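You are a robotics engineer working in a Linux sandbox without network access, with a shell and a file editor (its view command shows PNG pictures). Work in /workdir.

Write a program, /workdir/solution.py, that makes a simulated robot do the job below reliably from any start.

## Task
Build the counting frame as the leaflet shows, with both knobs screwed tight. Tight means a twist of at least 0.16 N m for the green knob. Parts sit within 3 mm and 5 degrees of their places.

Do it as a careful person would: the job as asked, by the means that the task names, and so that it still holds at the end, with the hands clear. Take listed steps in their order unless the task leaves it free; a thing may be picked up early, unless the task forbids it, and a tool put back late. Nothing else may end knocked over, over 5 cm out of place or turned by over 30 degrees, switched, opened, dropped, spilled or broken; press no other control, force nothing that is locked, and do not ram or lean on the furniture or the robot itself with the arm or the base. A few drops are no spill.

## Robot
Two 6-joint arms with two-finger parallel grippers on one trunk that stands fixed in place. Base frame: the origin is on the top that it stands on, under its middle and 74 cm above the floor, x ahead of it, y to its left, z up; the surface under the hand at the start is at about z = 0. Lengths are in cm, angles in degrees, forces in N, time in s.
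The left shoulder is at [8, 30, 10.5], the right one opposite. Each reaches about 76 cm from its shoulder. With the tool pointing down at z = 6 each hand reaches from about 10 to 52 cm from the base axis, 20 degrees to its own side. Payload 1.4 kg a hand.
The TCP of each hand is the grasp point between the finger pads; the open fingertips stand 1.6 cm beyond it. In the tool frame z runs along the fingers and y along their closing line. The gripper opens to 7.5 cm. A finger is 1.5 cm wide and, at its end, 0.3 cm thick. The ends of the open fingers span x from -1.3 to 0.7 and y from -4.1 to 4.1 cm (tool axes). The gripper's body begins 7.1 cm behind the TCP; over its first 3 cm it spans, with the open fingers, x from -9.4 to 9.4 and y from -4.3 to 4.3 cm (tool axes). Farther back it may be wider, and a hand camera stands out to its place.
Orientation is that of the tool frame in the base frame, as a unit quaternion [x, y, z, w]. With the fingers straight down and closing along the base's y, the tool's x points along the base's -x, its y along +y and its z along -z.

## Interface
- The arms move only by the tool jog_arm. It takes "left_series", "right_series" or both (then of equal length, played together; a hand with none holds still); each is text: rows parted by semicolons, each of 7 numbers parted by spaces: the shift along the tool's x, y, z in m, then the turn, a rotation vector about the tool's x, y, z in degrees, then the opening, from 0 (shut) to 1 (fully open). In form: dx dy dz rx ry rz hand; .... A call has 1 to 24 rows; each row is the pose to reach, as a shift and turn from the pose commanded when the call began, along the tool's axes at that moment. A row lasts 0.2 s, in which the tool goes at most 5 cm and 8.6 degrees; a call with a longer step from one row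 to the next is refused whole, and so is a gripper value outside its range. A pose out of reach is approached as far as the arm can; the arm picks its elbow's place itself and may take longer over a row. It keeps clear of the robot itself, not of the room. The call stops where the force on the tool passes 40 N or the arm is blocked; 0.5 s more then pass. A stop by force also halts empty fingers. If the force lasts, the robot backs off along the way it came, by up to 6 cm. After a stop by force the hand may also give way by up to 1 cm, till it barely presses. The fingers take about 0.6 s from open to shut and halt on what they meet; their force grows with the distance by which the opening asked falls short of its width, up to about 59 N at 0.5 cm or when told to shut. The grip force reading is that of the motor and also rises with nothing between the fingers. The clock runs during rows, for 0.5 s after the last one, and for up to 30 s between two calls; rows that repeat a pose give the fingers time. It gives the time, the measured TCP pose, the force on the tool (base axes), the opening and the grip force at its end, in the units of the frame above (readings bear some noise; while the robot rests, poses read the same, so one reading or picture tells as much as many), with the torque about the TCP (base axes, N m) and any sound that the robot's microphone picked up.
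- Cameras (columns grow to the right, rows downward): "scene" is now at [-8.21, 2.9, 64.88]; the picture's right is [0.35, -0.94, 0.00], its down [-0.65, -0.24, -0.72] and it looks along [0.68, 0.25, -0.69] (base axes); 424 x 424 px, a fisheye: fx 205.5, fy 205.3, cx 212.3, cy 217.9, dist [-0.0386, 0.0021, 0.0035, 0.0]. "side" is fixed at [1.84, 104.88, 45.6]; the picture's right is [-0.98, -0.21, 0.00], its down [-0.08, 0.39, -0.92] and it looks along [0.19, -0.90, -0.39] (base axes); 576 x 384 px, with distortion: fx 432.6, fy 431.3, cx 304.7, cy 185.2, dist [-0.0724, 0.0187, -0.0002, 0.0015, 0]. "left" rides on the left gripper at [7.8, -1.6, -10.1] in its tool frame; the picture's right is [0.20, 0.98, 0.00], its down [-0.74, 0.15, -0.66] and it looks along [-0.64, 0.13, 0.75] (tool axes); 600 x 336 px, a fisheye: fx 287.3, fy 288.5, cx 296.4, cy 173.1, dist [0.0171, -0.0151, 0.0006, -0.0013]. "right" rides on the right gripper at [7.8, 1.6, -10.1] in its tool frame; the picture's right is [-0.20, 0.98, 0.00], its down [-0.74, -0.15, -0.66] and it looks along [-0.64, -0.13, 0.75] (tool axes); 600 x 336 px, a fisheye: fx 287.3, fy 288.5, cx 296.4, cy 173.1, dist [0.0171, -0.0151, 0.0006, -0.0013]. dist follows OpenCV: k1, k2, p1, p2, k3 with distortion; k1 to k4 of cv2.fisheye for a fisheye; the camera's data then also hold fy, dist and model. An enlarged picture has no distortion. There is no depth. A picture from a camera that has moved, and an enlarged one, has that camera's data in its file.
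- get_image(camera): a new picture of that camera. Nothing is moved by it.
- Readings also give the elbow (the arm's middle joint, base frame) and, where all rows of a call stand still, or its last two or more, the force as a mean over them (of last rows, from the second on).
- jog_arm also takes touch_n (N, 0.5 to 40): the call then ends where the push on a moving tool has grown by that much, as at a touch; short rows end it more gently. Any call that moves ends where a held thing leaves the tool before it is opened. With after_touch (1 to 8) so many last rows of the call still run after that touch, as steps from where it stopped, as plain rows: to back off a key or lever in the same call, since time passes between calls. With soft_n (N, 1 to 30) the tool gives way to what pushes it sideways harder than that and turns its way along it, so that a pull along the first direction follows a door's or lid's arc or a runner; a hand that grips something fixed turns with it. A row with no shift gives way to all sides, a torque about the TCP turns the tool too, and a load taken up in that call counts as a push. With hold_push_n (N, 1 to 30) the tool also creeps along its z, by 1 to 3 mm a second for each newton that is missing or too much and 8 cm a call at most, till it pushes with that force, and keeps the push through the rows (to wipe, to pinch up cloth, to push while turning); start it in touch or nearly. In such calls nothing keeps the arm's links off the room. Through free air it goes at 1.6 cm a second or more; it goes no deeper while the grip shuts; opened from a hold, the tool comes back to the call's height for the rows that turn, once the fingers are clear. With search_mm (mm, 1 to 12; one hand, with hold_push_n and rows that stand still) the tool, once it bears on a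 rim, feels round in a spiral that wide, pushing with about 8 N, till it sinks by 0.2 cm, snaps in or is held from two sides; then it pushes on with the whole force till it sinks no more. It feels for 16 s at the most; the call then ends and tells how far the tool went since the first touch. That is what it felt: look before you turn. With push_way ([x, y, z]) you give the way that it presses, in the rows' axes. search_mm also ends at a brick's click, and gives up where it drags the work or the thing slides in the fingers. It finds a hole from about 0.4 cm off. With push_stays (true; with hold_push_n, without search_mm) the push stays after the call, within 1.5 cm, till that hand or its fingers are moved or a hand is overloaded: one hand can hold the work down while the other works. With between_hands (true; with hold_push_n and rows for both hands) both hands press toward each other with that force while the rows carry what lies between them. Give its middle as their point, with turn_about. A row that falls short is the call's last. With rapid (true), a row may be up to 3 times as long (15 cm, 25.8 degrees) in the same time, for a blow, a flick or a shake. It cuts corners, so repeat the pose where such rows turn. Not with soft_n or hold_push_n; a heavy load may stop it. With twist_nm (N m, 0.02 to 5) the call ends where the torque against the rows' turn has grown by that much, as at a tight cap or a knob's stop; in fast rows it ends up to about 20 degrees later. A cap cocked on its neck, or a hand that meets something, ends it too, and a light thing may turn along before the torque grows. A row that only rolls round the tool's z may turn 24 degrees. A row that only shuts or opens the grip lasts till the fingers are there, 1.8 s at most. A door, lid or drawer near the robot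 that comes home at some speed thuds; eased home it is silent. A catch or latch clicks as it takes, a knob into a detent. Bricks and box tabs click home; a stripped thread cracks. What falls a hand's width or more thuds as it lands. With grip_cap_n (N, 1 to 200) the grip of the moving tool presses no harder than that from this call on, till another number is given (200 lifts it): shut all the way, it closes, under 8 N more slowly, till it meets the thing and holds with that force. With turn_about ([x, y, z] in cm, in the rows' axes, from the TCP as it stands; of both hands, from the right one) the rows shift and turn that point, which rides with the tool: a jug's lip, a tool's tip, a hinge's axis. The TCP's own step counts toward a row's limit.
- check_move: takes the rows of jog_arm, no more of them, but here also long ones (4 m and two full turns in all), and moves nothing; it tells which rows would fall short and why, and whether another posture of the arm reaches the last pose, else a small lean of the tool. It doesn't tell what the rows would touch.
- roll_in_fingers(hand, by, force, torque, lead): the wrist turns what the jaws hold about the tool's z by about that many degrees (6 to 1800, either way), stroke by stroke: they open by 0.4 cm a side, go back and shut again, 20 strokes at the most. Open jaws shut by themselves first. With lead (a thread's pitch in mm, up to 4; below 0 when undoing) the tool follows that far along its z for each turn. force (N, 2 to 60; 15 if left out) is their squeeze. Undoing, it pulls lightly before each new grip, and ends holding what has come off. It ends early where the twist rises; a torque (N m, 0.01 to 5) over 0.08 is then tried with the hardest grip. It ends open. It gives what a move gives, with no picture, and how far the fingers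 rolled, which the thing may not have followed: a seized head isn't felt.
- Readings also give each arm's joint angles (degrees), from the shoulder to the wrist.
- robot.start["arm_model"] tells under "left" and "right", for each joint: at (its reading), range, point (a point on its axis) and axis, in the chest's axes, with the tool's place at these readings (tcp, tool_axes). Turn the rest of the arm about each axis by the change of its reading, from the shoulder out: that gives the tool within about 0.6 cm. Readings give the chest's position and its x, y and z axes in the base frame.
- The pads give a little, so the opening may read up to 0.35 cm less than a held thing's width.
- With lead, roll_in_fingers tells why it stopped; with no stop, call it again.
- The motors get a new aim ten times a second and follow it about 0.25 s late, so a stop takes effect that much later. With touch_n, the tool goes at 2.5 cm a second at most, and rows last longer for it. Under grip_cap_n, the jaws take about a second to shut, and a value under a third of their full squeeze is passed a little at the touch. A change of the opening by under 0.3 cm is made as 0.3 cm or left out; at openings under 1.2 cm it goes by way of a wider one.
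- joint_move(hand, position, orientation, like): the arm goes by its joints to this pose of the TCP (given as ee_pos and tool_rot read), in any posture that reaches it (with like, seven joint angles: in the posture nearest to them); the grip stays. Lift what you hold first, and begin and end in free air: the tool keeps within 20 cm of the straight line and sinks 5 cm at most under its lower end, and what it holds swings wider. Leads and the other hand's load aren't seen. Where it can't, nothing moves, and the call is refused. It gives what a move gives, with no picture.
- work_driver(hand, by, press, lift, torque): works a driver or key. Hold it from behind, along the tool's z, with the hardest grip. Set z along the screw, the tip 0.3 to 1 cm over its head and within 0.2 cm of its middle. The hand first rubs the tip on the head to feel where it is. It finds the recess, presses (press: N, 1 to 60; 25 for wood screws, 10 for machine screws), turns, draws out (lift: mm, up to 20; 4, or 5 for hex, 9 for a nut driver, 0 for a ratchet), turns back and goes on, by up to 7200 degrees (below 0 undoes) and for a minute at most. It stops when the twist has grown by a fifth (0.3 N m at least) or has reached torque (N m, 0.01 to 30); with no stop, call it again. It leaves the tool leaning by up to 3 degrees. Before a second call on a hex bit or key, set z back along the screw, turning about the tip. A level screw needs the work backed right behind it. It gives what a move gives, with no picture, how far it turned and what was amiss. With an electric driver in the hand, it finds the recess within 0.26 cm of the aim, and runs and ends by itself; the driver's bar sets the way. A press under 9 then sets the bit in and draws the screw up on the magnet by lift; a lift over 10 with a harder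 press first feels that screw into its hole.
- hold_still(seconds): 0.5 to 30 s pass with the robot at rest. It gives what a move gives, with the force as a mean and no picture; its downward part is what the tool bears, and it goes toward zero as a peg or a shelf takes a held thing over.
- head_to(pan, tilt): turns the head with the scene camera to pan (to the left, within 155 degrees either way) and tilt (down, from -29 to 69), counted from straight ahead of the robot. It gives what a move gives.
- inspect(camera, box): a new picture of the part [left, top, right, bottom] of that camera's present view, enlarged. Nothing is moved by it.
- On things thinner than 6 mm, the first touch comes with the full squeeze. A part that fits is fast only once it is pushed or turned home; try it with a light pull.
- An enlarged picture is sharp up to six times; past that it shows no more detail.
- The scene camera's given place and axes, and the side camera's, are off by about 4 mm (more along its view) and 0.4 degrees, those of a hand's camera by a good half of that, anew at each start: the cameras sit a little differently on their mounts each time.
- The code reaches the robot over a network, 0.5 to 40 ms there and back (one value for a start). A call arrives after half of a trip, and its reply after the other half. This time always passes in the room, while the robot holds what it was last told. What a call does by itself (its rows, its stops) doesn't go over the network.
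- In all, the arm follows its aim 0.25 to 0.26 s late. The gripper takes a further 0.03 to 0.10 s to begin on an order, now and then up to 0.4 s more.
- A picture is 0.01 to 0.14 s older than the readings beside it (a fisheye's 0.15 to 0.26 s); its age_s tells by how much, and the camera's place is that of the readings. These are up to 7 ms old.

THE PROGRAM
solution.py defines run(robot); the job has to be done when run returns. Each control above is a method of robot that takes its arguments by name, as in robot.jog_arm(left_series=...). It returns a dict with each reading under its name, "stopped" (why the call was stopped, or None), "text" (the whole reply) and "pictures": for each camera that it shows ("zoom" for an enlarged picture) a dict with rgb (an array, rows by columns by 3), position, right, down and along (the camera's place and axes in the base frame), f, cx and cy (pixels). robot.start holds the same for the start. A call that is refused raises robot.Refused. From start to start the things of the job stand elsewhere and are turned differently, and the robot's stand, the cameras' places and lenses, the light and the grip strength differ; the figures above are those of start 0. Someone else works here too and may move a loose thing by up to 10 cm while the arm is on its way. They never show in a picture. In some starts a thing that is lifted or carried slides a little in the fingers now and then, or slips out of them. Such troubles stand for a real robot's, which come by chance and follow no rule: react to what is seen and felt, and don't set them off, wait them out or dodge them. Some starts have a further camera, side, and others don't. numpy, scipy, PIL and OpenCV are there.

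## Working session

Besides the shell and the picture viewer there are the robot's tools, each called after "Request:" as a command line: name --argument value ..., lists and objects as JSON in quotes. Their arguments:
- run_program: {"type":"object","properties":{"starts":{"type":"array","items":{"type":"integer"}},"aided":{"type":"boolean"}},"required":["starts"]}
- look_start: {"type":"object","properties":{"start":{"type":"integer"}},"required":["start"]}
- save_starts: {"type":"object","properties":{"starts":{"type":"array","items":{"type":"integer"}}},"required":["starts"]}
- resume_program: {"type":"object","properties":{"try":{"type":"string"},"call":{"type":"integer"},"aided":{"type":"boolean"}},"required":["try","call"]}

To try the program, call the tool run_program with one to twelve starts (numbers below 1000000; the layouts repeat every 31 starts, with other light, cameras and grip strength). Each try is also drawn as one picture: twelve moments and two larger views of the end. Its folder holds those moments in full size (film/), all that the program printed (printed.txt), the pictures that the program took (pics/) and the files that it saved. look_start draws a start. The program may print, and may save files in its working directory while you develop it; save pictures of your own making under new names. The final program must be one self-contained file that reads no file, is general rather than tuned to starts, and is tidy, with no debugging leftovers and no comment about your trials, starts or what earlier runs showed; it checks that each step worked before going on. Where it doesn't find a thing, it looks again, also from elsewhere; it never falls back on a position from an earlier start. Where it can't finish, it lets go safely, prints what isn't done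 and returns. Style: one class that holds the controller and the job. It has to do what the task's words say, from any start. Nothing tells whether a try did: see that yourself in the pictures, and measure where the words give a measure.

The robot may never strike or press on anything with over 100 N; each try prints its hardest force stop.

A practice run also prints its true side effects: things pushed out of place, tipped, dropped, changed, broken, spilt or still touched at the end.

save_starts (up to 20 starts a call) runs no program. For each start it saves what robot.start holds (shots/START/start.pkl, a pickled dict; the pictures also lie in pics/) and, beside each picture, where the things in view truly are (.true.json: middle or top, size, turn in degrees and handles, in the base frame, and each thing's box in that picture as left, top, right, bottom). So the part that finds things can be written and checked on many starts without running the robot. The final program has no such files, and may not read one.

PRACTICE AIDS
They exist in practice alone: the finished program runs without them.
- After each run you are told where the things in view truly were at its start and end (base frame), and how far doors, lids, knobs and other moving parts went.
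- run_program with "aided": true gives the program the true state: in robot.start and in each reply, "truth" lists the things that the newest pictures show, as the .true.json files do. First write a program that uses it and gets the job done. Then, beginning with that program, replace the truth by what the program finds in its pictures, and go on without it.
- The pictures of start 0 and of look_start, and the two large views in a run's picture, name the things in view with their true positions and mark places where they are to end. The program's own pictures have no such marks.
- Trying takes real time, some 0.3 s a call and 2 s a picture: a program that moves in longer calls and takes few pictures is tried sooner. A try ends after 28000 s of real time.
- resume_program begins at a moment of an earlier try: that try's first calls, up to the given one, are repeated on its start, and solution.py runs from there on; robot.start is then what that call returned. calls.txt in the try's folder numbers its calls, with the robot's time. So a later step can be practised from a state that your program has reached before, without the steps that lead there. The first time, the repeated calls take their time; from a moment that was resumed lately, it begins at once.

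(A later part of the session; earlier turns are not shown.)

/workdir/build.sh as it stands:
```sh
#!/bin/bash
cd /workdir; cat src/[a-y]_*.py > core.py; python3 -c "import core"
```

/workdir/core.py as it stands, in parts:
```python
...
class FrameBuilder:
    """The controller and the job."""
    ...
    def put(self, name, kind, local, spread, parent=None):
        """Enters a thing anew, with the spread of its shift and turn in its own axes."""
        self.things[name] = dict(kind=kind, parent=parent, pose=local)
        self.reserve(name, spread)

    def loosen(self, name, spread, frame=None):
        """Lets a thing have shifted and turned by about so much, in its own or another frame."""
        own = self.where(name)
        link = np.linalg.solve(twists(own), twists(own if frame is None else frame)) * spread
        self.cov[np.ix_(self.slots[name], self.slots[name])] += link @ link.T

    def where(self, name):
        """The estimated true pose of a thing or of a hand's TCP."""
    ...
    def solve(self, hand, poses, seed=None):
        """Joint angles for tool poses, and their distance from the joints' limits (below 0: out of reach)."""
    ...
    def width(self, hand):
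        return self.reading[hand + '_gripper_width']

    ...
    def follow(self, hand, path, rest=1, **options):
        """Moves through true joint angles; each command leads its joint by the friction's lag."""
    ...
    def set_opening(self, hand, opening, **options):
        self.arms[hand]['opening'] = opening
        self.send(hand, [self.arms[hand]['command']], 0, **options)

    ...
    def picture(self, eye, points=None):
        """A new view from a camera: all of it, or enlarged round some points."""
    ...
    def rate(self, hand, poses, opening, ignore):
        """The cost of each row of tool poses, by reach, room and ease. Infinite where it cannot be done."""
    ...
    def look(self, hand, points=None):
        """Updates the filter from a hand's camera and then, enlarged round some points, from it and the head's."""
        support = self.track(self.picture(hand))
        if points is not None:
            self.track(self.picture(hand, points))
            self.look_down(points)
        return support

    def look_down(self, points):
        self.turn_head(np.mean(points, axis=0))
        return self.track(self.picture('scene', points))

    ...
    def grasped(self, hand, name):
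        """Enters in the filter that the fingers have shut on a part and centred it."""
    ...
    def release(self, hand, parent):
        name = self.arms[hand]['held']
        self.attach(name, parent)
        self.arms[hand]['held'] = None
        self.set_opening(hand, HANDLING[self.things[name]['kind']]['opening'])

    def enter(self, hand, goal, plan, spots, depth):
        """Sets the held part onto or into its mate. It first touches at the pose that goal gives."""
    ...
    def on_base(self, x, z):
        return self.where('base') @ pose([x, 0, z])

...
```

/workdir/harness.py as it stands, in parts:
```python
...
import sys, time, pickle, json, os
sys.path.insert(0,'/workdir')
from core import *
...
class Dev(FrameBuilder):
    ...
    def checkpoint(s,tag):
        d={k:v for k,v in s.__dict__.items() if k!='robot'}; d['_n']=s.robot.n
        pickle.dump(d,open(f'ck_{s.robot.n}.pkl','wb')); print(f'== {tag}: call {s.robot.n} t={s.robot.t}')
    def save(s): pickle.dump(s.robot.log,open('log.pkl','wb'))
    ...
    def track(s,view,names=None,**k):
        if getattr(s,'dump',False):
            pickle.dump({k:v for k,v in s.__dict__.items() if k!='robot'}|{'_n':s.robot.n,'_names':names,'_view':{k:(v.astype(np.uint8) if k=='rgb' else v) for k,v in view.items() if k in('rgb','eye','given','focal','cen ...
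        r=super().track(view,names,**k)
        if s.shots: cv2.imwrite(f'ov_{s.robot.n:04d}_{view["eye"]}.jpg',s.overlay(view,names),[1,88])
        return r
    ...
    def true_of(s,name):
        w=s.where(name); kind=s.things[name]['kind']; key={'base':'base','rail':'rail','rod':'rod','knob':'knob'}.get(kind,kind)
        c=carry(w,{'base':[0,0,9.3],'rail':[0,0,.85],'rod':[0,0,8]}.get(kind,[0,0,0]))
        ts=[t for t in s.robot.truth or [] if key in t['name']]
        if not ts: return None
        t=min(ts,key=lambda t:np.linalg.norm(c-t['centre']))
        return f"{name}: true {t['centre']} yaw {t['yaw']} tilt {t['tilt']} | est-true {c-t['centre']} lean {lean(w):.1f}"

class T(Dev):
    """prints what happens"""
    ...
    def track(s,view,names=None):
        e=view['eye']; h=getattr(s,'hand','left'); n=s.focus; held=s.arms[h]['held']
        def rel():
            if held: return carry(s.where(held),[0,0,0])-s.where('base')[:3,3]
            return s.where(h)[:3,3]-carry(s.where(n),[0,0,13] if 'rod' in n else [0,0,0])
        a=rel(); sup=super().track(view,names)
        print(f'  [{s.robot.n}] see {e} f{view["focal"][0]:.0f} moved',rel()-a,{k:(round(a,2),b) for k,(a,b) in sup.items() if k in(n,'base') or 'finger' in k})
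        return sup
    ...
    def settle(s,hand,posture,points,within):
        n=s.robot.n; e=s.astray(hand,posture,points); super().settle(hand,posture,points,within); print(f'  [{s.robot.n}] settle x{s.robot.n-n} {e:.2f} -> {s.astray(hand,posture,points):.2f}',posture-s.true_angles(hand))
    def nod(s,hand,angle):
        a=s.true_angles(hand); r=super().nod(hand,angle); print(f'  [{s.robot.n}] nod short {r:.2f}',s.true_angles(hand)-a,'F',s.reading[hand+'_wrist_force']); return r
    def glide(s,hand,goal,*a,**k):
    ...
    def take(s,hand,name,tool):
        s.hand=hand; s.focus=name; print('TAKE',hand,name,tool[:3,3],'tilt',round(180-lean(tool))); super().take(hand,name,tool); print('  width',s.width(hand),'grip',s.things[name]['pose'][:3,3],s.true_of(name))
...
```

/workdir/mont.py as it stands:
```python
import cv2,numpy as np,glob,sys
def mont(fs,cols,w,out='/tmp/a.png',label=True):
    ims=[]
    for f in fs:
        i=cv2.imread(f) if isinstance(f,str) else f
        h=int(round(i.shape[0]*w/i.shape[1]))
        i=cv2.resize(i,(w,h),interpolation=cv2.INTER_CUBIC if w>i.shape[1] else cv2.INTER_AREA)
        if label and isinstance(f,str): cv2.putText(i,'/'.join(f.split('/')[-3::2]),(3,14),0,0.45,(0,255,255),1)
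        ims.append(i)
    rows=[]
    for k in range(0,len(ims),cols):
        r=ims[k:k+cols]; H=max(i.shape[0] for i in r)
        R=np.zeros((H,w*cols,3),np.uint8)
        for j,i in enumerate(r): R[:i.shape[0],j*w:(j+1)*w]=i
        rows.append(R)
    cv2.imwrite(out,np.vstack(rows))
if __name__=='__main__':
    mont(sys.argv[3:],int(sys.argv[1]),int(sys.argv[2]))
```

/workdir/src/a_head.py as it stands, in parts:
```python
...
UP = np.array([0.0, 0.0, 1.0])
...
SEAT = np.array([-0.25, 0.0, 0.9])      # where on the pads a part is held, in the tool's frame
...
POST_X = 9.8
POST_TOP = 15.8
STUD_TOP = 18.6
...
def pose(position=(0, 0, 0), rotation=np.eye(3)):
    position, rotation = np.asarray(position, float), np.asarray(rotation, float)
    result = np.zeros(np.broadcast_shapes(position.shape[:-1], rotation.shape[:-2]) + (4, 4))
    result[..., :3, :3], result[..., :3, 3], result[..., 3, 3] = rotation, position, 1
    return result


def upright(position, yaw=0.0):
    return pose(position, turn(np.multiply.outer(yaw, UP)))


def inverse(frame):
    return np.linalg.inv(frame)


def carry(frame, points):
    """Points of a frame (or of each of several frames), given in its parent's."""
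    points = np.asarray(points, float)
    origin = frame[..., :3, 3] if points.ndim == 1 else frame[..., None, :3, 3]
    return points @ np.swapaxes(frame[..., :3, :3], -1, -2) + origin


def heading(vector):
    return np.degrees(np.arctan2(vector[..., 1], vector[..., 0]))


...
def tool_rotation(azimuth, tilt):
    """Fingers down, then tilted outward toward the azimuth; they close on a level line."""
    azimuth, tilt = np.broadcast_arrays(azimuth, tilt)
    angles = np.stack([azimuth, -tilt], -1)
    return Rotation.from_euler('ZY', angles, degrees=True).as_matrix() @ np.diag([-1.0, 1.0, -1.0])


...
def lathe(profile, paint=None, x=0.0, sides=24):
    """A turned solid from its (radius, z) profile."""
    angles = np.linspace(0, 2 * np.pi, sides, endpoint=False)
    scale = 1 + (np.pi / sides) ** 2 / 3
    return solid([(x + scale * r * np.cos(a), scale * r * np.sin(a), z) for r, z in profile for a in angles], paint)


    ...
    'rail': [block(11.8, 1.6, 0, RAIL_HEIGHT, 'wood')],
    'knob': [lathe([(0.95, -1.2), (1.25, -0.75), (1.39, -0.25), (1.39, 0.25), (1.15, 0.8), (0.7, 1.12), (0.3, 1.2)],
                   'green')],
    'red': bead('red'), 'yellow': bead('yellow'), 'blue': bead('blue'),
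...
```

View /tmp/k1.png

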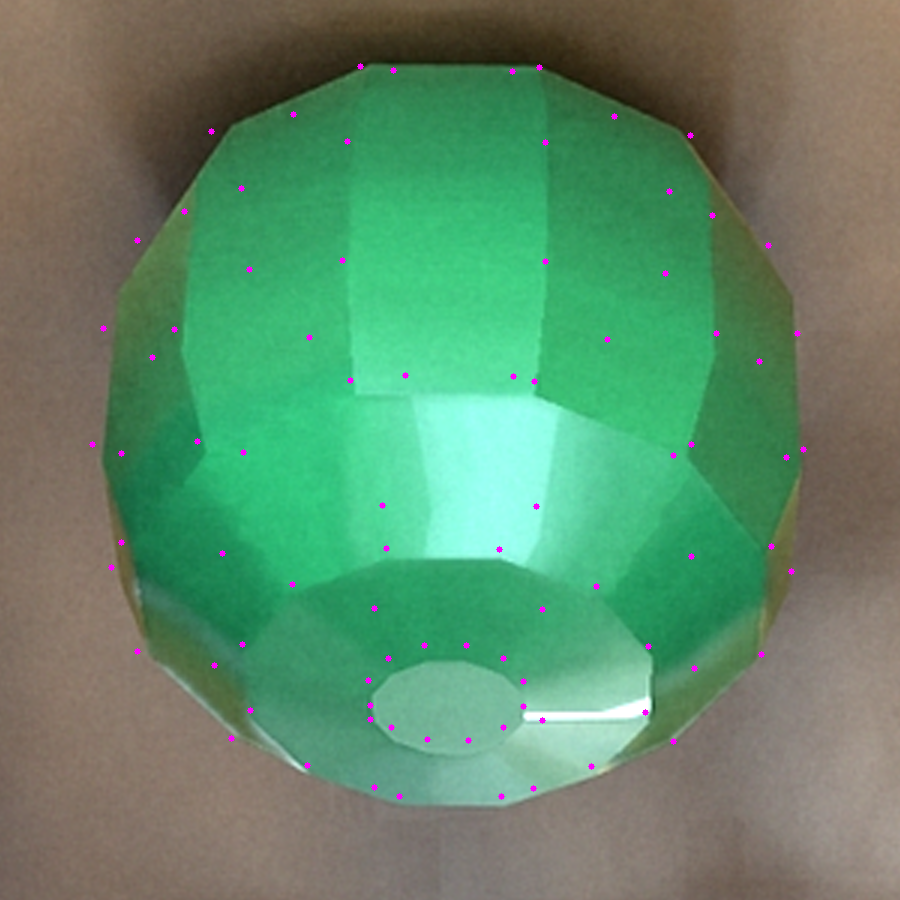

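```bash
cd /workdir; head -3 runs/017_start0/calls.txt; tail -12 runs/017_start0/calls.txt; python3 - <<'EOF'
def sub(f,a,b,c=1):
    s=open(f).read(); assert a in s,(f,a); open(f,'w').write(s.replace(a,b) if c==0 else s.replace(a,b,c))
sub('src/a_head.py',"""[lathe([(0.95, -1.2), (1.25, -0.75), (1.39, -0.25), (1.39, 0.25), (1.15, 0.8), (0.7, 1.12), (0.3, 1.2)],
                   'green')]""","""[lathe([(0.88, -1.2), (1.25, -0.72), (1.37, 0.2), (1.23, 0.78), (0.77, 1.16), (0.3, 1.22)], 'green')]""")
EOF
./build.sh; cat > solution.py <<'EOF'
import sys; sys.path.insert(0,'/workdir')
from harness import *
def run(robot):
    d=T(robot,resume='/workdir/runs/017_start0/ck_192.pkl'); t=time.time()
    try:
        d.put('rail','rail',pose([0,0,POST_TOP]),[.03,.03,.03,0,0,.1],'base'); d.loosen('base',[.2,.2,0,0,0,.5]); d.loosen('left mount',[.2,.2,.3,.2,.2,0])
        hand='left'; name='knob 1'; x=POST_X; d.look(hand,carry(d.where('base'),[[-12,0,0],[12,0,0],[12,0,18],[-12,0,18]]))
        tilt=27; G=pose([0,0,.2],tool_rotation(0,tilt))@pose(-SEAT)
        tools=d.where(name)@upright([0,0,0],np.arange(0.,360,15))@G
        costs=d.rate(hand,tools[:,None],4.6,(name,'table','tray')); print(costs)
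        d.take(hand,name,tools[costs.argmin()]); d.checkpoint('knob held')
        c=d.on_base(x,STUD_TOP+1.2)[:3,3]; bearing=heading(c-d.arms[hand]['points'][0])
        az=np.arange(-100,101,10.); m=d.solve(hand,upright(c+UP,bearing+az)@G)[1]; print(np.c_[az,m].T)
        ok=az[m>0]; put=upright(c,bearing+ok.max())@G
        try: d.enter(hand,lambda: d.on_base(x,STUD_TOP+1.2),put,[[0,0,-1.2]],0.3)
        except Trouble as e: print(e)
        d.look(hand); print(d.true_of(name)); d.checkpoint('on stud')
        for k in range(3):
            w=d.where(hand); piv=pose(d.where(name)[:3,3]); turns=np.arange(0,-(ok.max()-ok.min())-.1,-5.)
            path=d.solve(hand,piv@upright([0,0,0],turns)@inverse(piv)@pose([0,0,-.2])@w)[0]
            print('ok',d.follow(hand,path),d.reading[hand+'_wrist_force'],d.reading[hand+'_torque'])
            d.loosen(name,[.1,.1,.1,1,1,0]); d.look(hand); print(d.true_of(name),d.true_of('base'))
            d.checkpoint('stroke')
            d.release(hand,'base'); d.look(hand); print(d.true_of(name))
            piv=pose(d.where(name)[:3,3]); path=d.solve(hand,piv@upright([0,0,0],bearing+ok.min()-turns)@G)[0]
            d.follow(hand,path); d.look(hand); d.set_opening(hand,0); d.grasped(hand,name); d.look(hand); print(d.width(hand),d.true_of(name))
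    finally:
        d.save(); print('time',time.time()-t)
EOF
```

```text
1 0.1 s get_image
2 0.2 s get_image
3 0.3 s get_image
206 291.4 s get_image
207 291.5 s inspect
208 291.8 s inspect
209 293.2 s jog_arm
210 294.1 s jog_arm
211 296.1 s jog_arm
212 296.1 s get_image
213 301.6 s jog_arm
214 306.9 s jog_arm
215 307.8 s jog_arm
216 307.8 s get_image
217 307.9 s inspect
```

Request:
resume_program --try "017_start0" --call 192 --aided true

```text
start 0: the program ran to its end; ended at 358 s after 60 calls; force stops 0; side effects: cf knob0 is still touched; picture: runs/018_start0/film.png
truly, at the start (base frame, cm): counting frame base middle [20.0, -1.2, 9.3], turned 74.0 degrees; wooden rod middle [36.1, 1.7, 8.5], turned -99.0 degrees; wooden rod middle [35.4, -2.8, 8.5], turned -99.0 degrees; wooden rod middle [34.8, -7.2, 8.5], turned -99.0 degrees; red wooden bead middle [24.2, 50.7, 1.8], turned -105.0 degrees; red wooden bead middle [16.4, 46.1, 1.8], turned -105.0 degrees; yellow wooden bead middle [19.7, 58.5, 1.8], turned -105.0 degrees; yellow wooden bead middle [28.8, 42.9, 1.8], turned -105.0 degrees; yellow wooden bead middle [25.9, 56.9, 1.8], turned -105.0 degrees; blue wooden bead middle [18.1, 52.3, 1.8], turned -105.0 degrees; blue wooden bead middle [22.6, 44.5, 1.8], turned -105.0 degrees; blue wooden bead middle [32.1, 55.2, 1.8], turned -105.0 degrees; blue wooden bead middle [30.4, 49.0, 1.8], turned -105.0 degrees; top rail middle [37.8, 20.9, 0.9], turned -75.0 degrees; green knob middle [16.0, 20.3, 1.2], turned 100.0 degrees; green knob middle [37.0, -17.0, 1.2], turned 162.0 degrees
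truly, at the end (base frame, cm): counting frame base middle [20.5, -0.9, 9.3], turned 75.0 degrees; wooden rod middle [19.2, -5.7, 8.7], turned -129.0 degrees; wooden rod middle [20.5, -0.9, 8.7], turned -114.0 degrees; wooden rod middle [21.8, 3.9, 8.7], turned -69.0 degrees; red wooden bead middle [24.2, 50.7, 1.8], turned -105.0 degrees; red wooden bead middle [16.4, 46.1, 1.8], turned -105.0 degrees; yellow wooden bead middle [19.7, 58.5, 1.8], turned -105.0 degrees; yellow wooden bead middle [28.8, 42.9, 1.8], turned -105.0 degrees; yellow wooden bead middle [25.9, 56.9, 1.8], turned -105.0 degrees; blue wooden bead middle [18.1, 52.3, 1.8], turned -105.0 degrees; blue wooden bead middle [22.6, 44.5, 1.8], turned -105.0 degrees; blue wooden bead middle [32.1, 55.2, 1.8], turned -105.0 degrees; blue wooden bead middle [30.4, 49.0, 1.8], turned -105.0 degrees; top rail middle [20.5, -0.8, 16.7], turned -105.0 degrees; green knob middle [23.1, 8.6, 19.2], turned 99.0 degrees; green knob middle [37.0, -17.0, 1.2], turned 162.0 degrees
b 1: true [22.9, 8.2, 19.7] yaw 68.0 tilt 1 | est-true [-0.16 -0.02  0.01] lean 0.5
== on stud: call 228 t=317.9
ok True [-6.0, 1.0, -5.9] [0.07, -0.18, 0.1]
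  [230] see left f287 moved [0.09 0.07 0.04] {'base': (0.44, 64), 'knob 1': (0.63, 27)}
knob 1: true [22.9, 8.3, 19.3] yaw -40.0 tilt 0 | est-true [-0.02  0.08  0.05] lean 0.4 base: true [20.0, -1.1, 9.3] yaw 73.0 tilt 0 | est-true [-0.04 -0.13 -0.  ] lean 0.0
== stroke: call 230 t=323.5
  [232] see left f287 moved [-0.02 -0.05  0.  ] {'base': (0.62, 55), 'knob 1': (0.55, 36)}
knob 1: true [22.9, 8.3, 19.3] yaw -41.0 tilt 0 | est-true [-0.06  0.1   0.06] lean 0.3
  [234] see left f287 moved [-0.06  0.05  0.15] {'knob 1': (0.47, 36), 'base': (0.74, 26)}
  [236] see left f287 moved [-0.01 -0.02 -0.11] {'knob 1': (0.47, 27), 'base': (0.73, 27)}
2.66 knob 1: true [23.0, 8.4, 19.3] yaw -41.0 tilt 0 | est-true [-0.19 -0.18 -0.1 ] lean 0.9
ok True [-5.7, 1.2, -1.1] [0.0, -0.09, 0.09]
  [238] see left f287 moved [0.07 0.15 0.12] {'base': (0.63, 57), 'knob 1': (0.51, 26)}
knob 1: true [23.0, 8.4, 19.2] yaw -151.0 tilt 0 | est-true [-0.21  0.01  0.01] lean 1.3 base: true [20.3, -1.0, 9.3] yaw 74.0 tilt 0 | est-true [-0.33 -0.23 -0.  ] lean 0.0
== stroke: call 238 t=337.1
  [240] see left f287 moved [-0.06 -0.11 -0.06] {'base': (0.55, 55), 'knob 1': (0.61, 36)}
knob 1: true [23.0, 8.4, 19.2] yaw -152.0 tilt 0 | est-true [-0.21  0.04  0.03] lean 1.6
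  [242] see left f287 moved [-0.13 -0.11  0.11] {'knob 1': (0.47, 36), 'base': (0.79, 29)}
  [244] see left f287 moved [-0.01  0.06  0.04] {'knob 1': (0.56, 31), 'base': (0.75, 30)}
2.69 knob 1: true [23.0, 8.5, 19.2] yaw -152.0 tilt 0 | est-true [-0.28 -0.32  0.01] lean 1.1
ok True [-5.0, 1.4, -0.3] [0.11, -0.09, 0.1]
  [246] see left f287 moved [0.04 0.05 0.09] {'base': (0.59, 60), 'knob 1': (0.63, 32)}
knob 1: true [23.1, 8.5, 19.2] yaw 99.0 tilt 0 | est-true [-0.25 -0.08  0.01] lean 1.2 base: true [20.4, -0.9, 9.3] yaw 74.0 tilt 0 | est-true [-0.42 -0.33 -0.  ] lean 0.0
== stroke: call 246 t=350.6
  [248] see left f287 moved [-0.04 -0.06 -0.04] {'base': (0.53, 57), 'knob 1': (0.62, 36)}
knob 1: true [23.1, 8.5, 19.2] yaw 99.0 tilt 0 | est-true [-0.26 -0.03  0.04] lean 0.9
  [250] see left f287 moved [-0.19 -0.07  0.13] {'knob 1': (0.49, 36), 'base': (0.79, 27)}
  [252] see left f287 moved [-0.01  0.06  0.05] {'knob 1': (0.48, 27), 'base': (0.72, 28)}
2.63 knob 1: true [23.1, 8.6, 19.2] yaw 99.0 tilt 0 | est-true [-0.34 -0.45 -0.01] lean 0.2
time 75.83665251731873
```

```bash
cd /workdir/runs/018_start0; head -52 printed.txt | cut -c1-190; ls ov_* | tr '\n' ' '
```

```text
  [193] see left f287 moved [-0.08 -0.12  0.19] {'rail': (0.49, 75), 'base': (0.78, 17)}
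  [194] see left f691 moved [-0.    0.22  0.01] {'rail': (0.09, 191), 'base': (0.77, 51)}
  [195] see scene f740 moved [0.01 0.08 0.03] {'rail': (0.71, 122), 'base': (0.76, 189)}
[ inf  inf 1.87 3.11  inf  inf  inf  inf  inf  inf  inf  inf  inf  inf  inf 2.7   inf  inf  inf  inf  inf  inf  inf  inf]
TAKE left knob 1 [15.41 19.83  2.09] tilt 27
  [197] travel left [-0.4  -0.38 -0.07] rot [-1.34  0.76  0.19] [ 78. -26. 137.  72. 116. 106.] 3.3
  [198] see left f287 moved [-0.12 -0.53 -0.02] {'knob 1': (0.72, 27), 'base': (0.72, 131)}
  [201] settle x2 0.08 -> 0.01 [ 0.1   3.79 -0.14  0.04  0.07 -0.11]
  [202] see left f287 moved [-0.09 -0.09 -0.07] {'knob 1': (0.58, 35), 'base': (0.72, 106)}
  [203] see left f734 moved [ 0.01 -0.   -0.  ] {'knob 1': (0.52, 89)}
  [207] see scene f1183 moved [ 0.01  0.   -0.  ] {'knob 1': (0.2, 15), 'base': (0.84, 28)}
  [208] settle x1 0.16 -> 0.07 [-0.34  3.66  0.06  0.04 -0.05 -0.05]
  [209] see left f287 moved [0.05 0.03 0.01] {'knob 1': (0.54, 35), 'base': (0.68, 106)}
  [210] see left f727 moved [ 0.01 -0.    0.  ] {'knob 1': (0.51, 89)}
  [211] see scene f1183 moved [ 0.  0. -0.] {'knob 1': (0.23, 15), 'base': (0.82, 28)}
  poised knob 1: true [16.0, 20.2, 1.2] yaw 101.0 tilt 0 | est-true [-0.05 -0.04  0.  ] lean 0.0 |  est-true [-0.04 -0.03 -0.  ] lean 0.0
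  [212] nod short 0.05 [-0.26  3.51  0.17 -0.05 -0.41 -0.36] F [0.7, 2.4, 0.9]
  [214] glide [0.04 0.05 0.03] rot [ 0.16 -0.   -0.02] F [-2.5, -1.0, -2.8]
  [215] see left f287 moved [ 0.08 -0.24 -0.01] {'knob 1': (0.62, 27), 'base': (0.67, 113)}
  width 2.64 grip [-0.23 -0.01  1.12] knob 1: true [16.0, 20.2, 4.2] yaw 100.0 tilt 0 | est-true [ 0.06 -0.16  0.05] lean 0.6
== knob held: call 215 t=300.9
[[-100.    -90.    -80.    -70.    -60.    -50.    -40.    -30.    -20.    -10.      0.     10.     20.     30.     40.     50.     60.     70.     80.     90.
   100.  ]
 [ -19.37  -14.29   -8.97   -3.63    1.49    6.13   10.09   13.22   15.43   16.66   16.92   16.18   14.49   11.86    8.38    4.17   -0.62   -5.76  -11.02  -16.18
   -21.06]]
  [216] travel left [ 0.05 -0.06 -0.03] rot [0.03 0.26 0.1 ] [ 62.  -4.  83.  82. 114.  53.] 3.4
  [217] see left f287 moved [-0.03  0.07  0.06] {'knob 1': (0.54, 27), 'base': (0.72, 24)}
  [220] settle x2 0.18 -> 0.06 [ 0.06  1.68 -0.04 -0.08  0.06  0.01]
  [221] see left f287 moved [0.01 0.01 0.02] {'knob 1': (0.57, 27), 'base': (0.77, 25)}
  [222] see left f794 moved [-0.03 -0.02  0.01] {'base': (0.82, 65), 'knob 1': (0.38, 77)}
  [226] see scene f1186 moved [ 0.01 -0.01 -0.01] {'knob 1': (0.48, 17), 'base': (0.63, 85)}
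  poised knob 1: true [22.7, 8.5, 20.5] yaw 68.0 tilt 1 | est-true [-0.15 -0.04  0.03] lean 1.4 |  est-true [-0.03 -0.02 -0.  ] lean 0.0
  [227] nod short 0.41 [-0.06  1.86  0.11 -0.06 -0.21 -0.13] F [-1.9, 4.4, 0.2]
  [228] see left f287 moved [0.03 0.03 0.03] {'knob 1': (0.51, 27), 'base': (0.75, 26)}
knob 1: true [22.9, 8.2, 19.7] yaw 68.0 tilt 1 | est-true [-0.16 -0.02  0.01] lean 0.5
== on stud: call 228 t=317.9
ok True [-6.0, 1.0, -5.9] [0.07, -0.18, 0.1]
  [230] see left f287 moved [0.09 0.07 0.04] {'base': (0.44, 64), 'knob 1': (0.63, 27)}
knob 1: true [22.9, 8.3, 19.3] yaw -40.0 tilt 0 | est-true [-0.02  0.08  0.05] lean 0.4 base: true [20.0, -1.1, 9.3] yaw 73.0 tilt 0 | est-true [-0.04 -0.13 -0.  ] lean 0.0
== stroke: call 230 t=323.5
  [232] see left f287 moved [-0.02 -0.05  0.  ] {'base': (0.62, 55), 'knob 1': (0.55, 36)}
knob 1: true [22.9, 8.3, 19.3] yaw -41.0 tilt 0 | est-true [-0.06  0.1   0.06] lean 0.3
  [234] see left f287 moved [-0.06  0.05  0.15] {'knob 1': (0.47, 36), 'base': (0.74, 26)}
  [236] see left f287 moved [-0.01 -0.02 -0.11] {'knob 1': (0.47, 27), 'base': (0.73, 27)}
2.66 knob 1: true [23.0, 8.4, 19.3] yaw -41.0 tilt 0 | est-true [-0.19 -0.18 -0.1 ] lean 0.9
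ok True [-5.7, 1.2, -1.1] [0.0, -0.09, 0.09]
  [238] see left f287 moved [0.07 0.15 0.12] {'base': (0.63, 57), 'knob 1': (0.51, 26)}
knob 1: true [23.0, 8.4, 19.2] yaw -151.0 tilt 0 | est-true [-0.21  0.01  0.01] lean 1.3 base: true [20.3, -1.0, 9.3] yaw 74.0 tilt 0 | est-true [-0.33 -0.23 -0.  ] lean 0.0
== stroke: call 238 t=337.1
  [240] see left f287 moved [-0.06 -0.11 -0.06] {'base': (0.55, 55), 'knob 1': (0.61, 36)}
knob 1: true [23.0, 8.4, 19.2] yaw -152.0 tilt 0 | est-true [-0.21  0.04  0.03] lean 1.6
  [242] see left f287 moved [-0.13 -0.11  0.11] {'knob 1': (0.47, 36), 'base': (0.79, 29)}
ov_0193_left.jpg ov_0194_left.jpg ov_0195_scene.jpg ov_0198_left.jpg ov_0202_left.jpg ov_0203_left.jpg ov_0207_scene.jpg ov_0209_left.jpg ov_0210_left.jpg ov_0211_scene.jpg ov_0215_left.jpg ov_0217_left.jpg ov_0221_left.jpg ov_0222_left.jpg ov_0226_scene.jpg ov_0228_left.jpg ov_0230_left.jpg ov_0232_left.jpg ov_0234_left.jpg ov_0236_left.jpg ov_0238_left.jpg ov_0240_left.jpg ov_0242_left.jpg ov_0244_left.jpg ov_0246_left.jpg ov_0248_left.jpg ov_0250_left.jpg ov_0252_left.jpg 
```

```bash
cd /workdir/runs/018_start0; python3 ../../mont.py 3 600 ov_0194_left.jpg ov_0222_left.jpg ov_0226_scene.jpg ov_0230_left.jpg ov_0232_left.jpg ov_0250_left.jpg
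```

```text
(no output)
```

View /tmp/a.png

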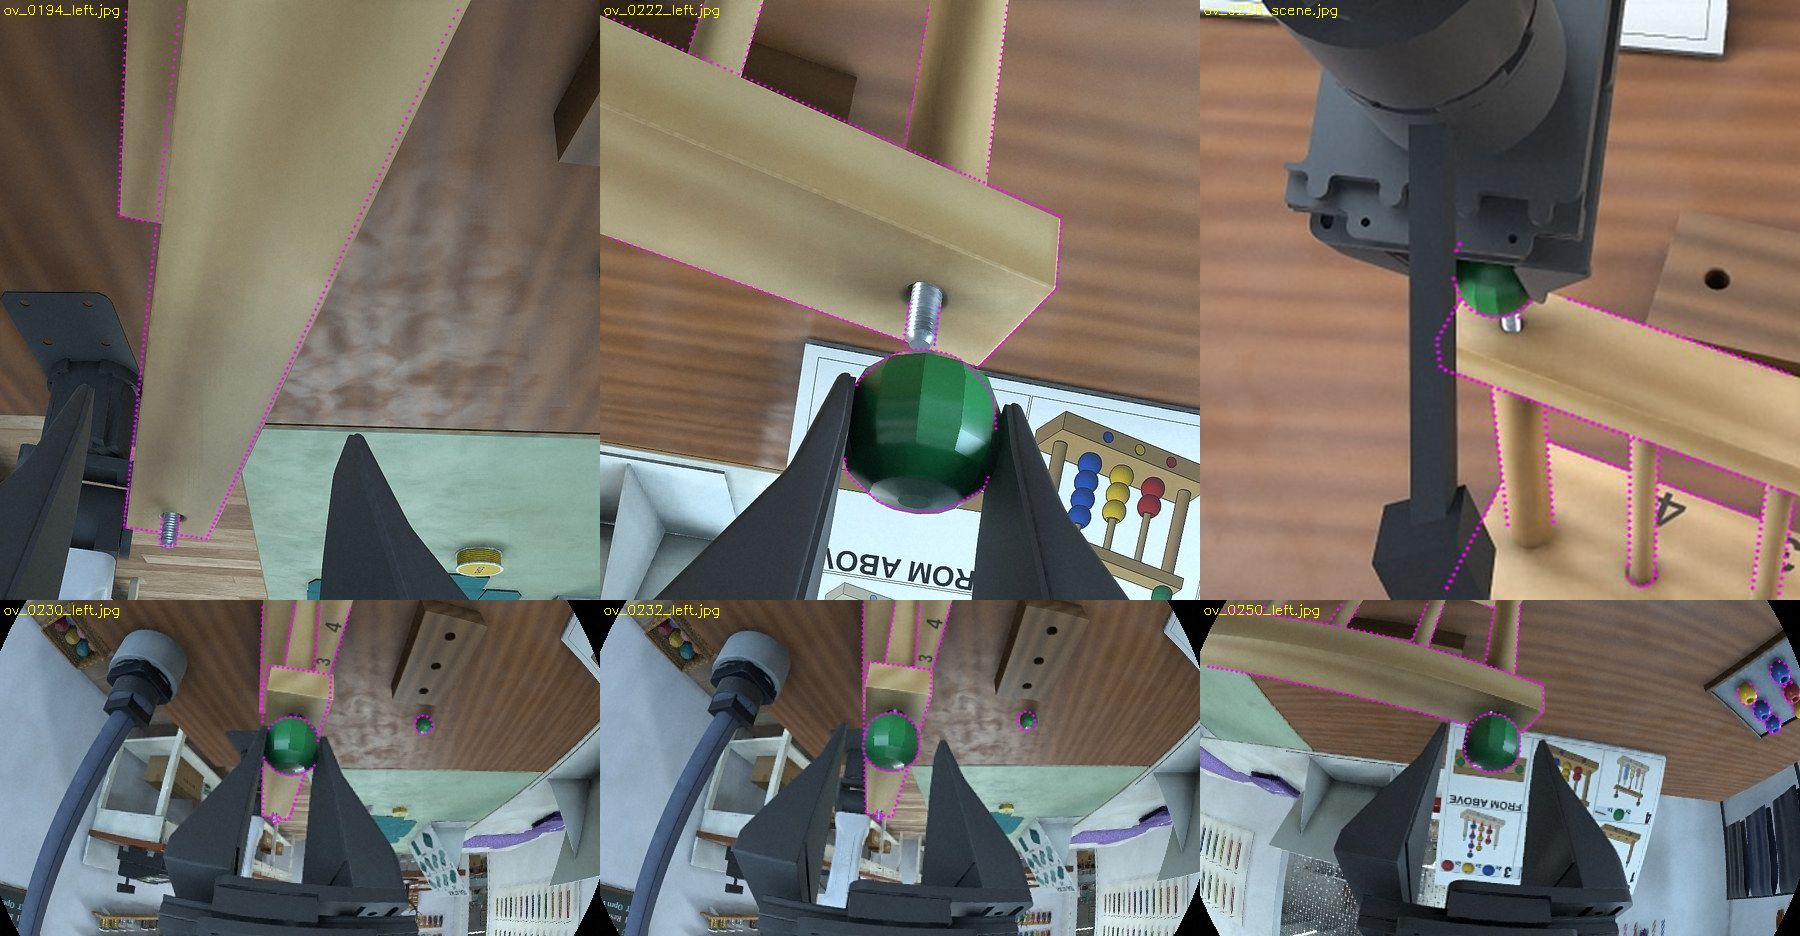

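```bash
cd /workdir; cat > solution.py <<'EOF'
import sys; sys.path.insert(0,'/workdir')
from harness import *
def run(robot):
    d=T(robot,resume='/workdir/runs/018_start0/ck_246.pkl'); t=time.time()
    hand='left'; name='knob 1'; x=POST_X; G=pose([0,0,.2],tool_rotation(0,27))@pose(-SEAT); arm=d.arms[hand]
    def tr():
        k=[t for t in d.robot.truth if 'knob' in t['name'] and t['centre'][2]>10][0]; b=[t for t in d.robot.truth if 'base' in t['name']][0]
        return f"knob {k['centre']} {k['yaw']} base {b['centre'][:2]} {b['yaw']} tilt {b['tilt']} est-true {d.where(name)[:3,3]-k['centre']} F {d.reading[hand+'_wrist_force']} M {d.reading[hand+'_torque']} w {d.width(hand)}"
    def see():
        d.loosen('base',[.15,.15,0,0,0,.6]); FrameBuilder.track(d,d.picture(hand))
    try:
        d.release(hand,'base'); d.put(name,'knob',pose([x,0,19.2]),[.02,.02,.1,0,0,0],'base'); d.loosen('base',[.3,.3,0,0,0,1]); see(); d.look_down(carry(d.where('base'),[[-12,0,0],[12,0,0],[12,0,18],[-12,0,18]]))
        for k in range(18):
            c=d.where(name)[:3,3]; bearing=heading(c-arm['points'][0])
            d.follow(hand,d.solve(hand,upright(c,bearing+np.arange(-60,56,6.))@G)[0]); see()
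            c=d.where(name)[:3,3]; goal=upright(c,bearing+54)@G; print('off',d.where(hand)[:3,3]-goal[:3,3])
            d.settle(hand,d.solve(hand,goal)[0][0],[c],.1)
            d.set_opening(hand,0); print(k,'shut',tr()); d.checkpoint('shut')
            for part in np.split(np.arange(48,-61,-6.)[1:],3):
                d.follow(hand,d.solve(hand,upright(c-[0,0,.9],bearing+part)@G)[0]); see(); print('   ',tr())
                if d.reading[hand+'_torque'][2]>.35: return
            d.follow(hand,d.solve(hand,upright(c,bearing+part[-1])@G)[0])
            d.set_opening(hand,4.6); d.loosen(name,[0,0,.05,0,0,0]); see()
    finally:
        d.save(); print('time',time.time()-t)
EOF
```

```text
(no output)
```

Request:
resume_program --try "018_start0" --call 246 --aided true

```text
start 0: the program ran to its end; ended at 651 s after 217 calls; force stops 0; side effects: cf knob0 is still touched; picture: runs/019_start0/film.png
truly, at the start (base frame, cm): counting frame base middle [20.0, -1.2, 9.3], turned 74.0 degrees; wooden rod middle [36.1, 1.7, 8.5], turned -99.0 degrees; wooden rod middle [35.4, -2.8, 8.5], turned -99.0 degrees; wooden rod middle [34.8, -7.2, 8.5], turned -99.0 degrees; red wooden bead middle [24.2, 50.7, 1.8], turned -105.0 degrees; red wooden bead middle [16.4, 46.1, 1.8], turned -105.0 degrees; yellow wooden bead middle [19.7, 58.5, 1.8], turned -105.0 degrees; yellow wooden bead middle [28.8, 42.9, 1.8], turned -105.0 degrees; yellow wooden bead middle [25.9, 56.9, 1.8], turned -105.0 degrees; blue wooden bead middle [18.1, 52.3, 1.8], turned -105.0 degrees; blue wooden bead middle [22.6, 44.5, 1.8], turned -105.0 degrees; blue wooden bead middle [32.1, 55.2, 1.8], turned -105.0 degrees; blue wooden bead middle [30.4, 49.0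, 1.8], turned -105.0 degrees; top rail middle [37.8, 20.9, 0.9], turned -75.0 degrees; green knob middle [16.0, 20.3, 1.2], turned 100.0 degrees; green knob middle [37.0, -17.0, 1.2], turned 162.0 degrees
truly, at the end (base frame, cm): counting frame base middle [19.3, 0.3, 9.3], turned 67.0 degrees; wooden rod middle [17.4, -4.3, 8.7], turned -136.0 degrees; wooden rod middle [19.3, 0.3, 8.7], turned -122.0 degrees; wooden rod middle [21.3, 4.9, 8.7], turned -77.0 degrees; red wooden bead middle [24.2, 50.7, 1.8], turned -105.0 degrees; red wooden bead middle [16.4, 46.1, 1.8], turned -105.0 degrees; yellow wooden bead middle [19.7, 58.5, 1.8], turned -105.0 degrees; yellow wooden bead middle [28.8, 42.9, 1.8], turned -105.0 degrees; yellow wooden bead middle [25.9, 56.9, 1.8], turned -105.0 degrees; blue wooden bead middle [18.1, 52.3, 1.8], turned -105.0 degrees; blue wooden bead middle [22.6, 44.5, 1.8], turned -105.0 degrees; blue wooden bead middle [32.1, 55.2, 1.8], turned -105.0 degrees; blue wooden bead middle [30.4, 49.0, 1.8], turned -105.0 degrees; top rail middle [19.3, 0.4, 16.7], turned -113.0 degrees; green knob middle [23.2, 9.3, 18.7], turned 17.0 degrees; green knob middle [37.0, -17.0, 1.2], turned 162.0 degrees
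.3] M [0.2, 0.23, 0.11] w 2.69
off [-0.2  -0.    0.12]
  [421] settle x1 0.19 -> 0.01 [-0.03  0.23  0.11 -0.19 -0.1  -0.36]
13 shut knob [22.5, 9.0, 18.8] 38.0 base [20.3, -0.5] 77.0 tilt 0 est-true [ 0.09 -0.29 -0.02] F [-0.3, -0.4, -0.4] M [0.28, 0.03, 0.1] w 2.67
== shut: call 422 t=595.7
    knob [22.6, 9.0, 18.8] -3.0 base [20.4, -0.5] 77.0 tilt 0 est-true [ 0.07 -0.23 -0.02] F [-1.2, -1.2, 7.1] M [-0.09, 0.11, 0.05] w 2.67
    knob [22.6, 9.0, 18.8] -38.0 base [20.4, -0.5] 77.0 tilt 0 est-true [ 0.05 -0.26 -0.02] F [-3.0, 3.8, 1.8] M [-0.17, 0.29, 0.13] w 2.66
    knob [22.5, 9.0, 18.8] -74.0 base [20.3, -0.5] 77.0 tilt 0 est-true [ 0.15 -0.01 -0.03] F [-3.0, 1.6, 1.7] M [0.15, 0.26, 0.13] w 2.66
off [-0.22  0.03  0.07]
  [434] settle x1 0.21 -> 0.10 [ 0.26  0.53 -0.25  0.19  0.08 -0.13]
14 shut knob [22.6, 9.1, 18.8] -75.0 base [20.4, -0.5] 77.0 tilt 0 est-true [ 0.03 -0.37 -0.04] F [0.3, -0.7, -0.3] M [0.01, -0.01, 0.02] w 2.63
== shut: call 435 t=613.4
    knob [22.6, 9.1, 18.8] -116.0 base [20.4, -0.5] 77.0 tilt 0 est-true [ 0.01 -0.31 -0.05] F [0.0, -1.4, 8.0] M [-0.07, 0.06, 0.12] w 2.62
    knob [22.6, 9.1, 18.7] -151.0 base [20.4, -0.5] 77.0 tilt 0 est-true [ 0.01 -0.28  0.05] F [-2.6, 2.5, 1.3] M [-0.14, 0.31, 0.14] w 2.62
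    knob [22.5, 9.1, 18.7] 173.0 base [20.4, -0.5] 77.0 tilt 0 est-true [ 0.23 -0.05  0.04] F [-2.6, 2.1, 1.4] M [0.22, 0.22, 0.15] w 2.62
off [-0.27  0.05  0.1 ]
  [447] settle x1 0.24 -> 0.02 [ 0.03  0.46 -0.01 -0.01  0.1   0.01]
15 shut knob [22.5, 9.1, 18.7] 171.0 base [20.4, -0.5] 78.0 tilt 0 est-true [ 0.07 -0.33 -0.01] F [-0.8, -0.6, 0.1] M [0.12, -0.11, 0.07] w 2.63
== shut: call 448 t=631.7
    knob [22.5, 9.1, 18.7] 129.0 base [20.4, -0.4] 77.0 tilt 0 est-true [ 0.12 -0.26 -0.01] F [-1.4, -0.7, 7.5] M [-0.05, 0.24, 0.1] w 2.63
    knob [22.5, 9.1, 18.7] 92.0 base [20.3, -0.4] 77.0 tilt 0 est-true [ 0.04 -0.22 -0.02] F [-3.1, 3.6, 1.4] M [-0.06, 0.33, 0.1] w 2.62
    knob [22.5, 9.1, 18.7] 56.0 base [20.3, -0.4] 77.0 tilt 0 est-true [ 0.15 -0.03 -0.02] F [-3.6, 2.4, 1.7] M [0.06, 0.21, 0.24] w 2.62
off [-0.21  0.07  0.11]
  [460] settle x1 0.18 -> 0.05 [-0.1   0.64 -0.19  0.04 -0.12 -0.27]
16 shut knob [22.7, 9.1, 18.7] 55.0 base [20.4, -0.4] 77.0 tilt 0 est-true [-0.   -0.3  -0.04] F [-0.1, -1.7, -0.2] M [-0.1, 0.01, 0.07] w 2.65
== shut: call 461 t=649.3
    knob [23.2, 9.3, 18.7] 17.0 base [19.3, 0.3] 67.0 tilt 0 est-true [-0.44 -0.26 -0.04] F [-0.2, -1.5, 7.1] M [-0.1, 0.22, 0.54] w 2.66
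time 338.396080493927
```

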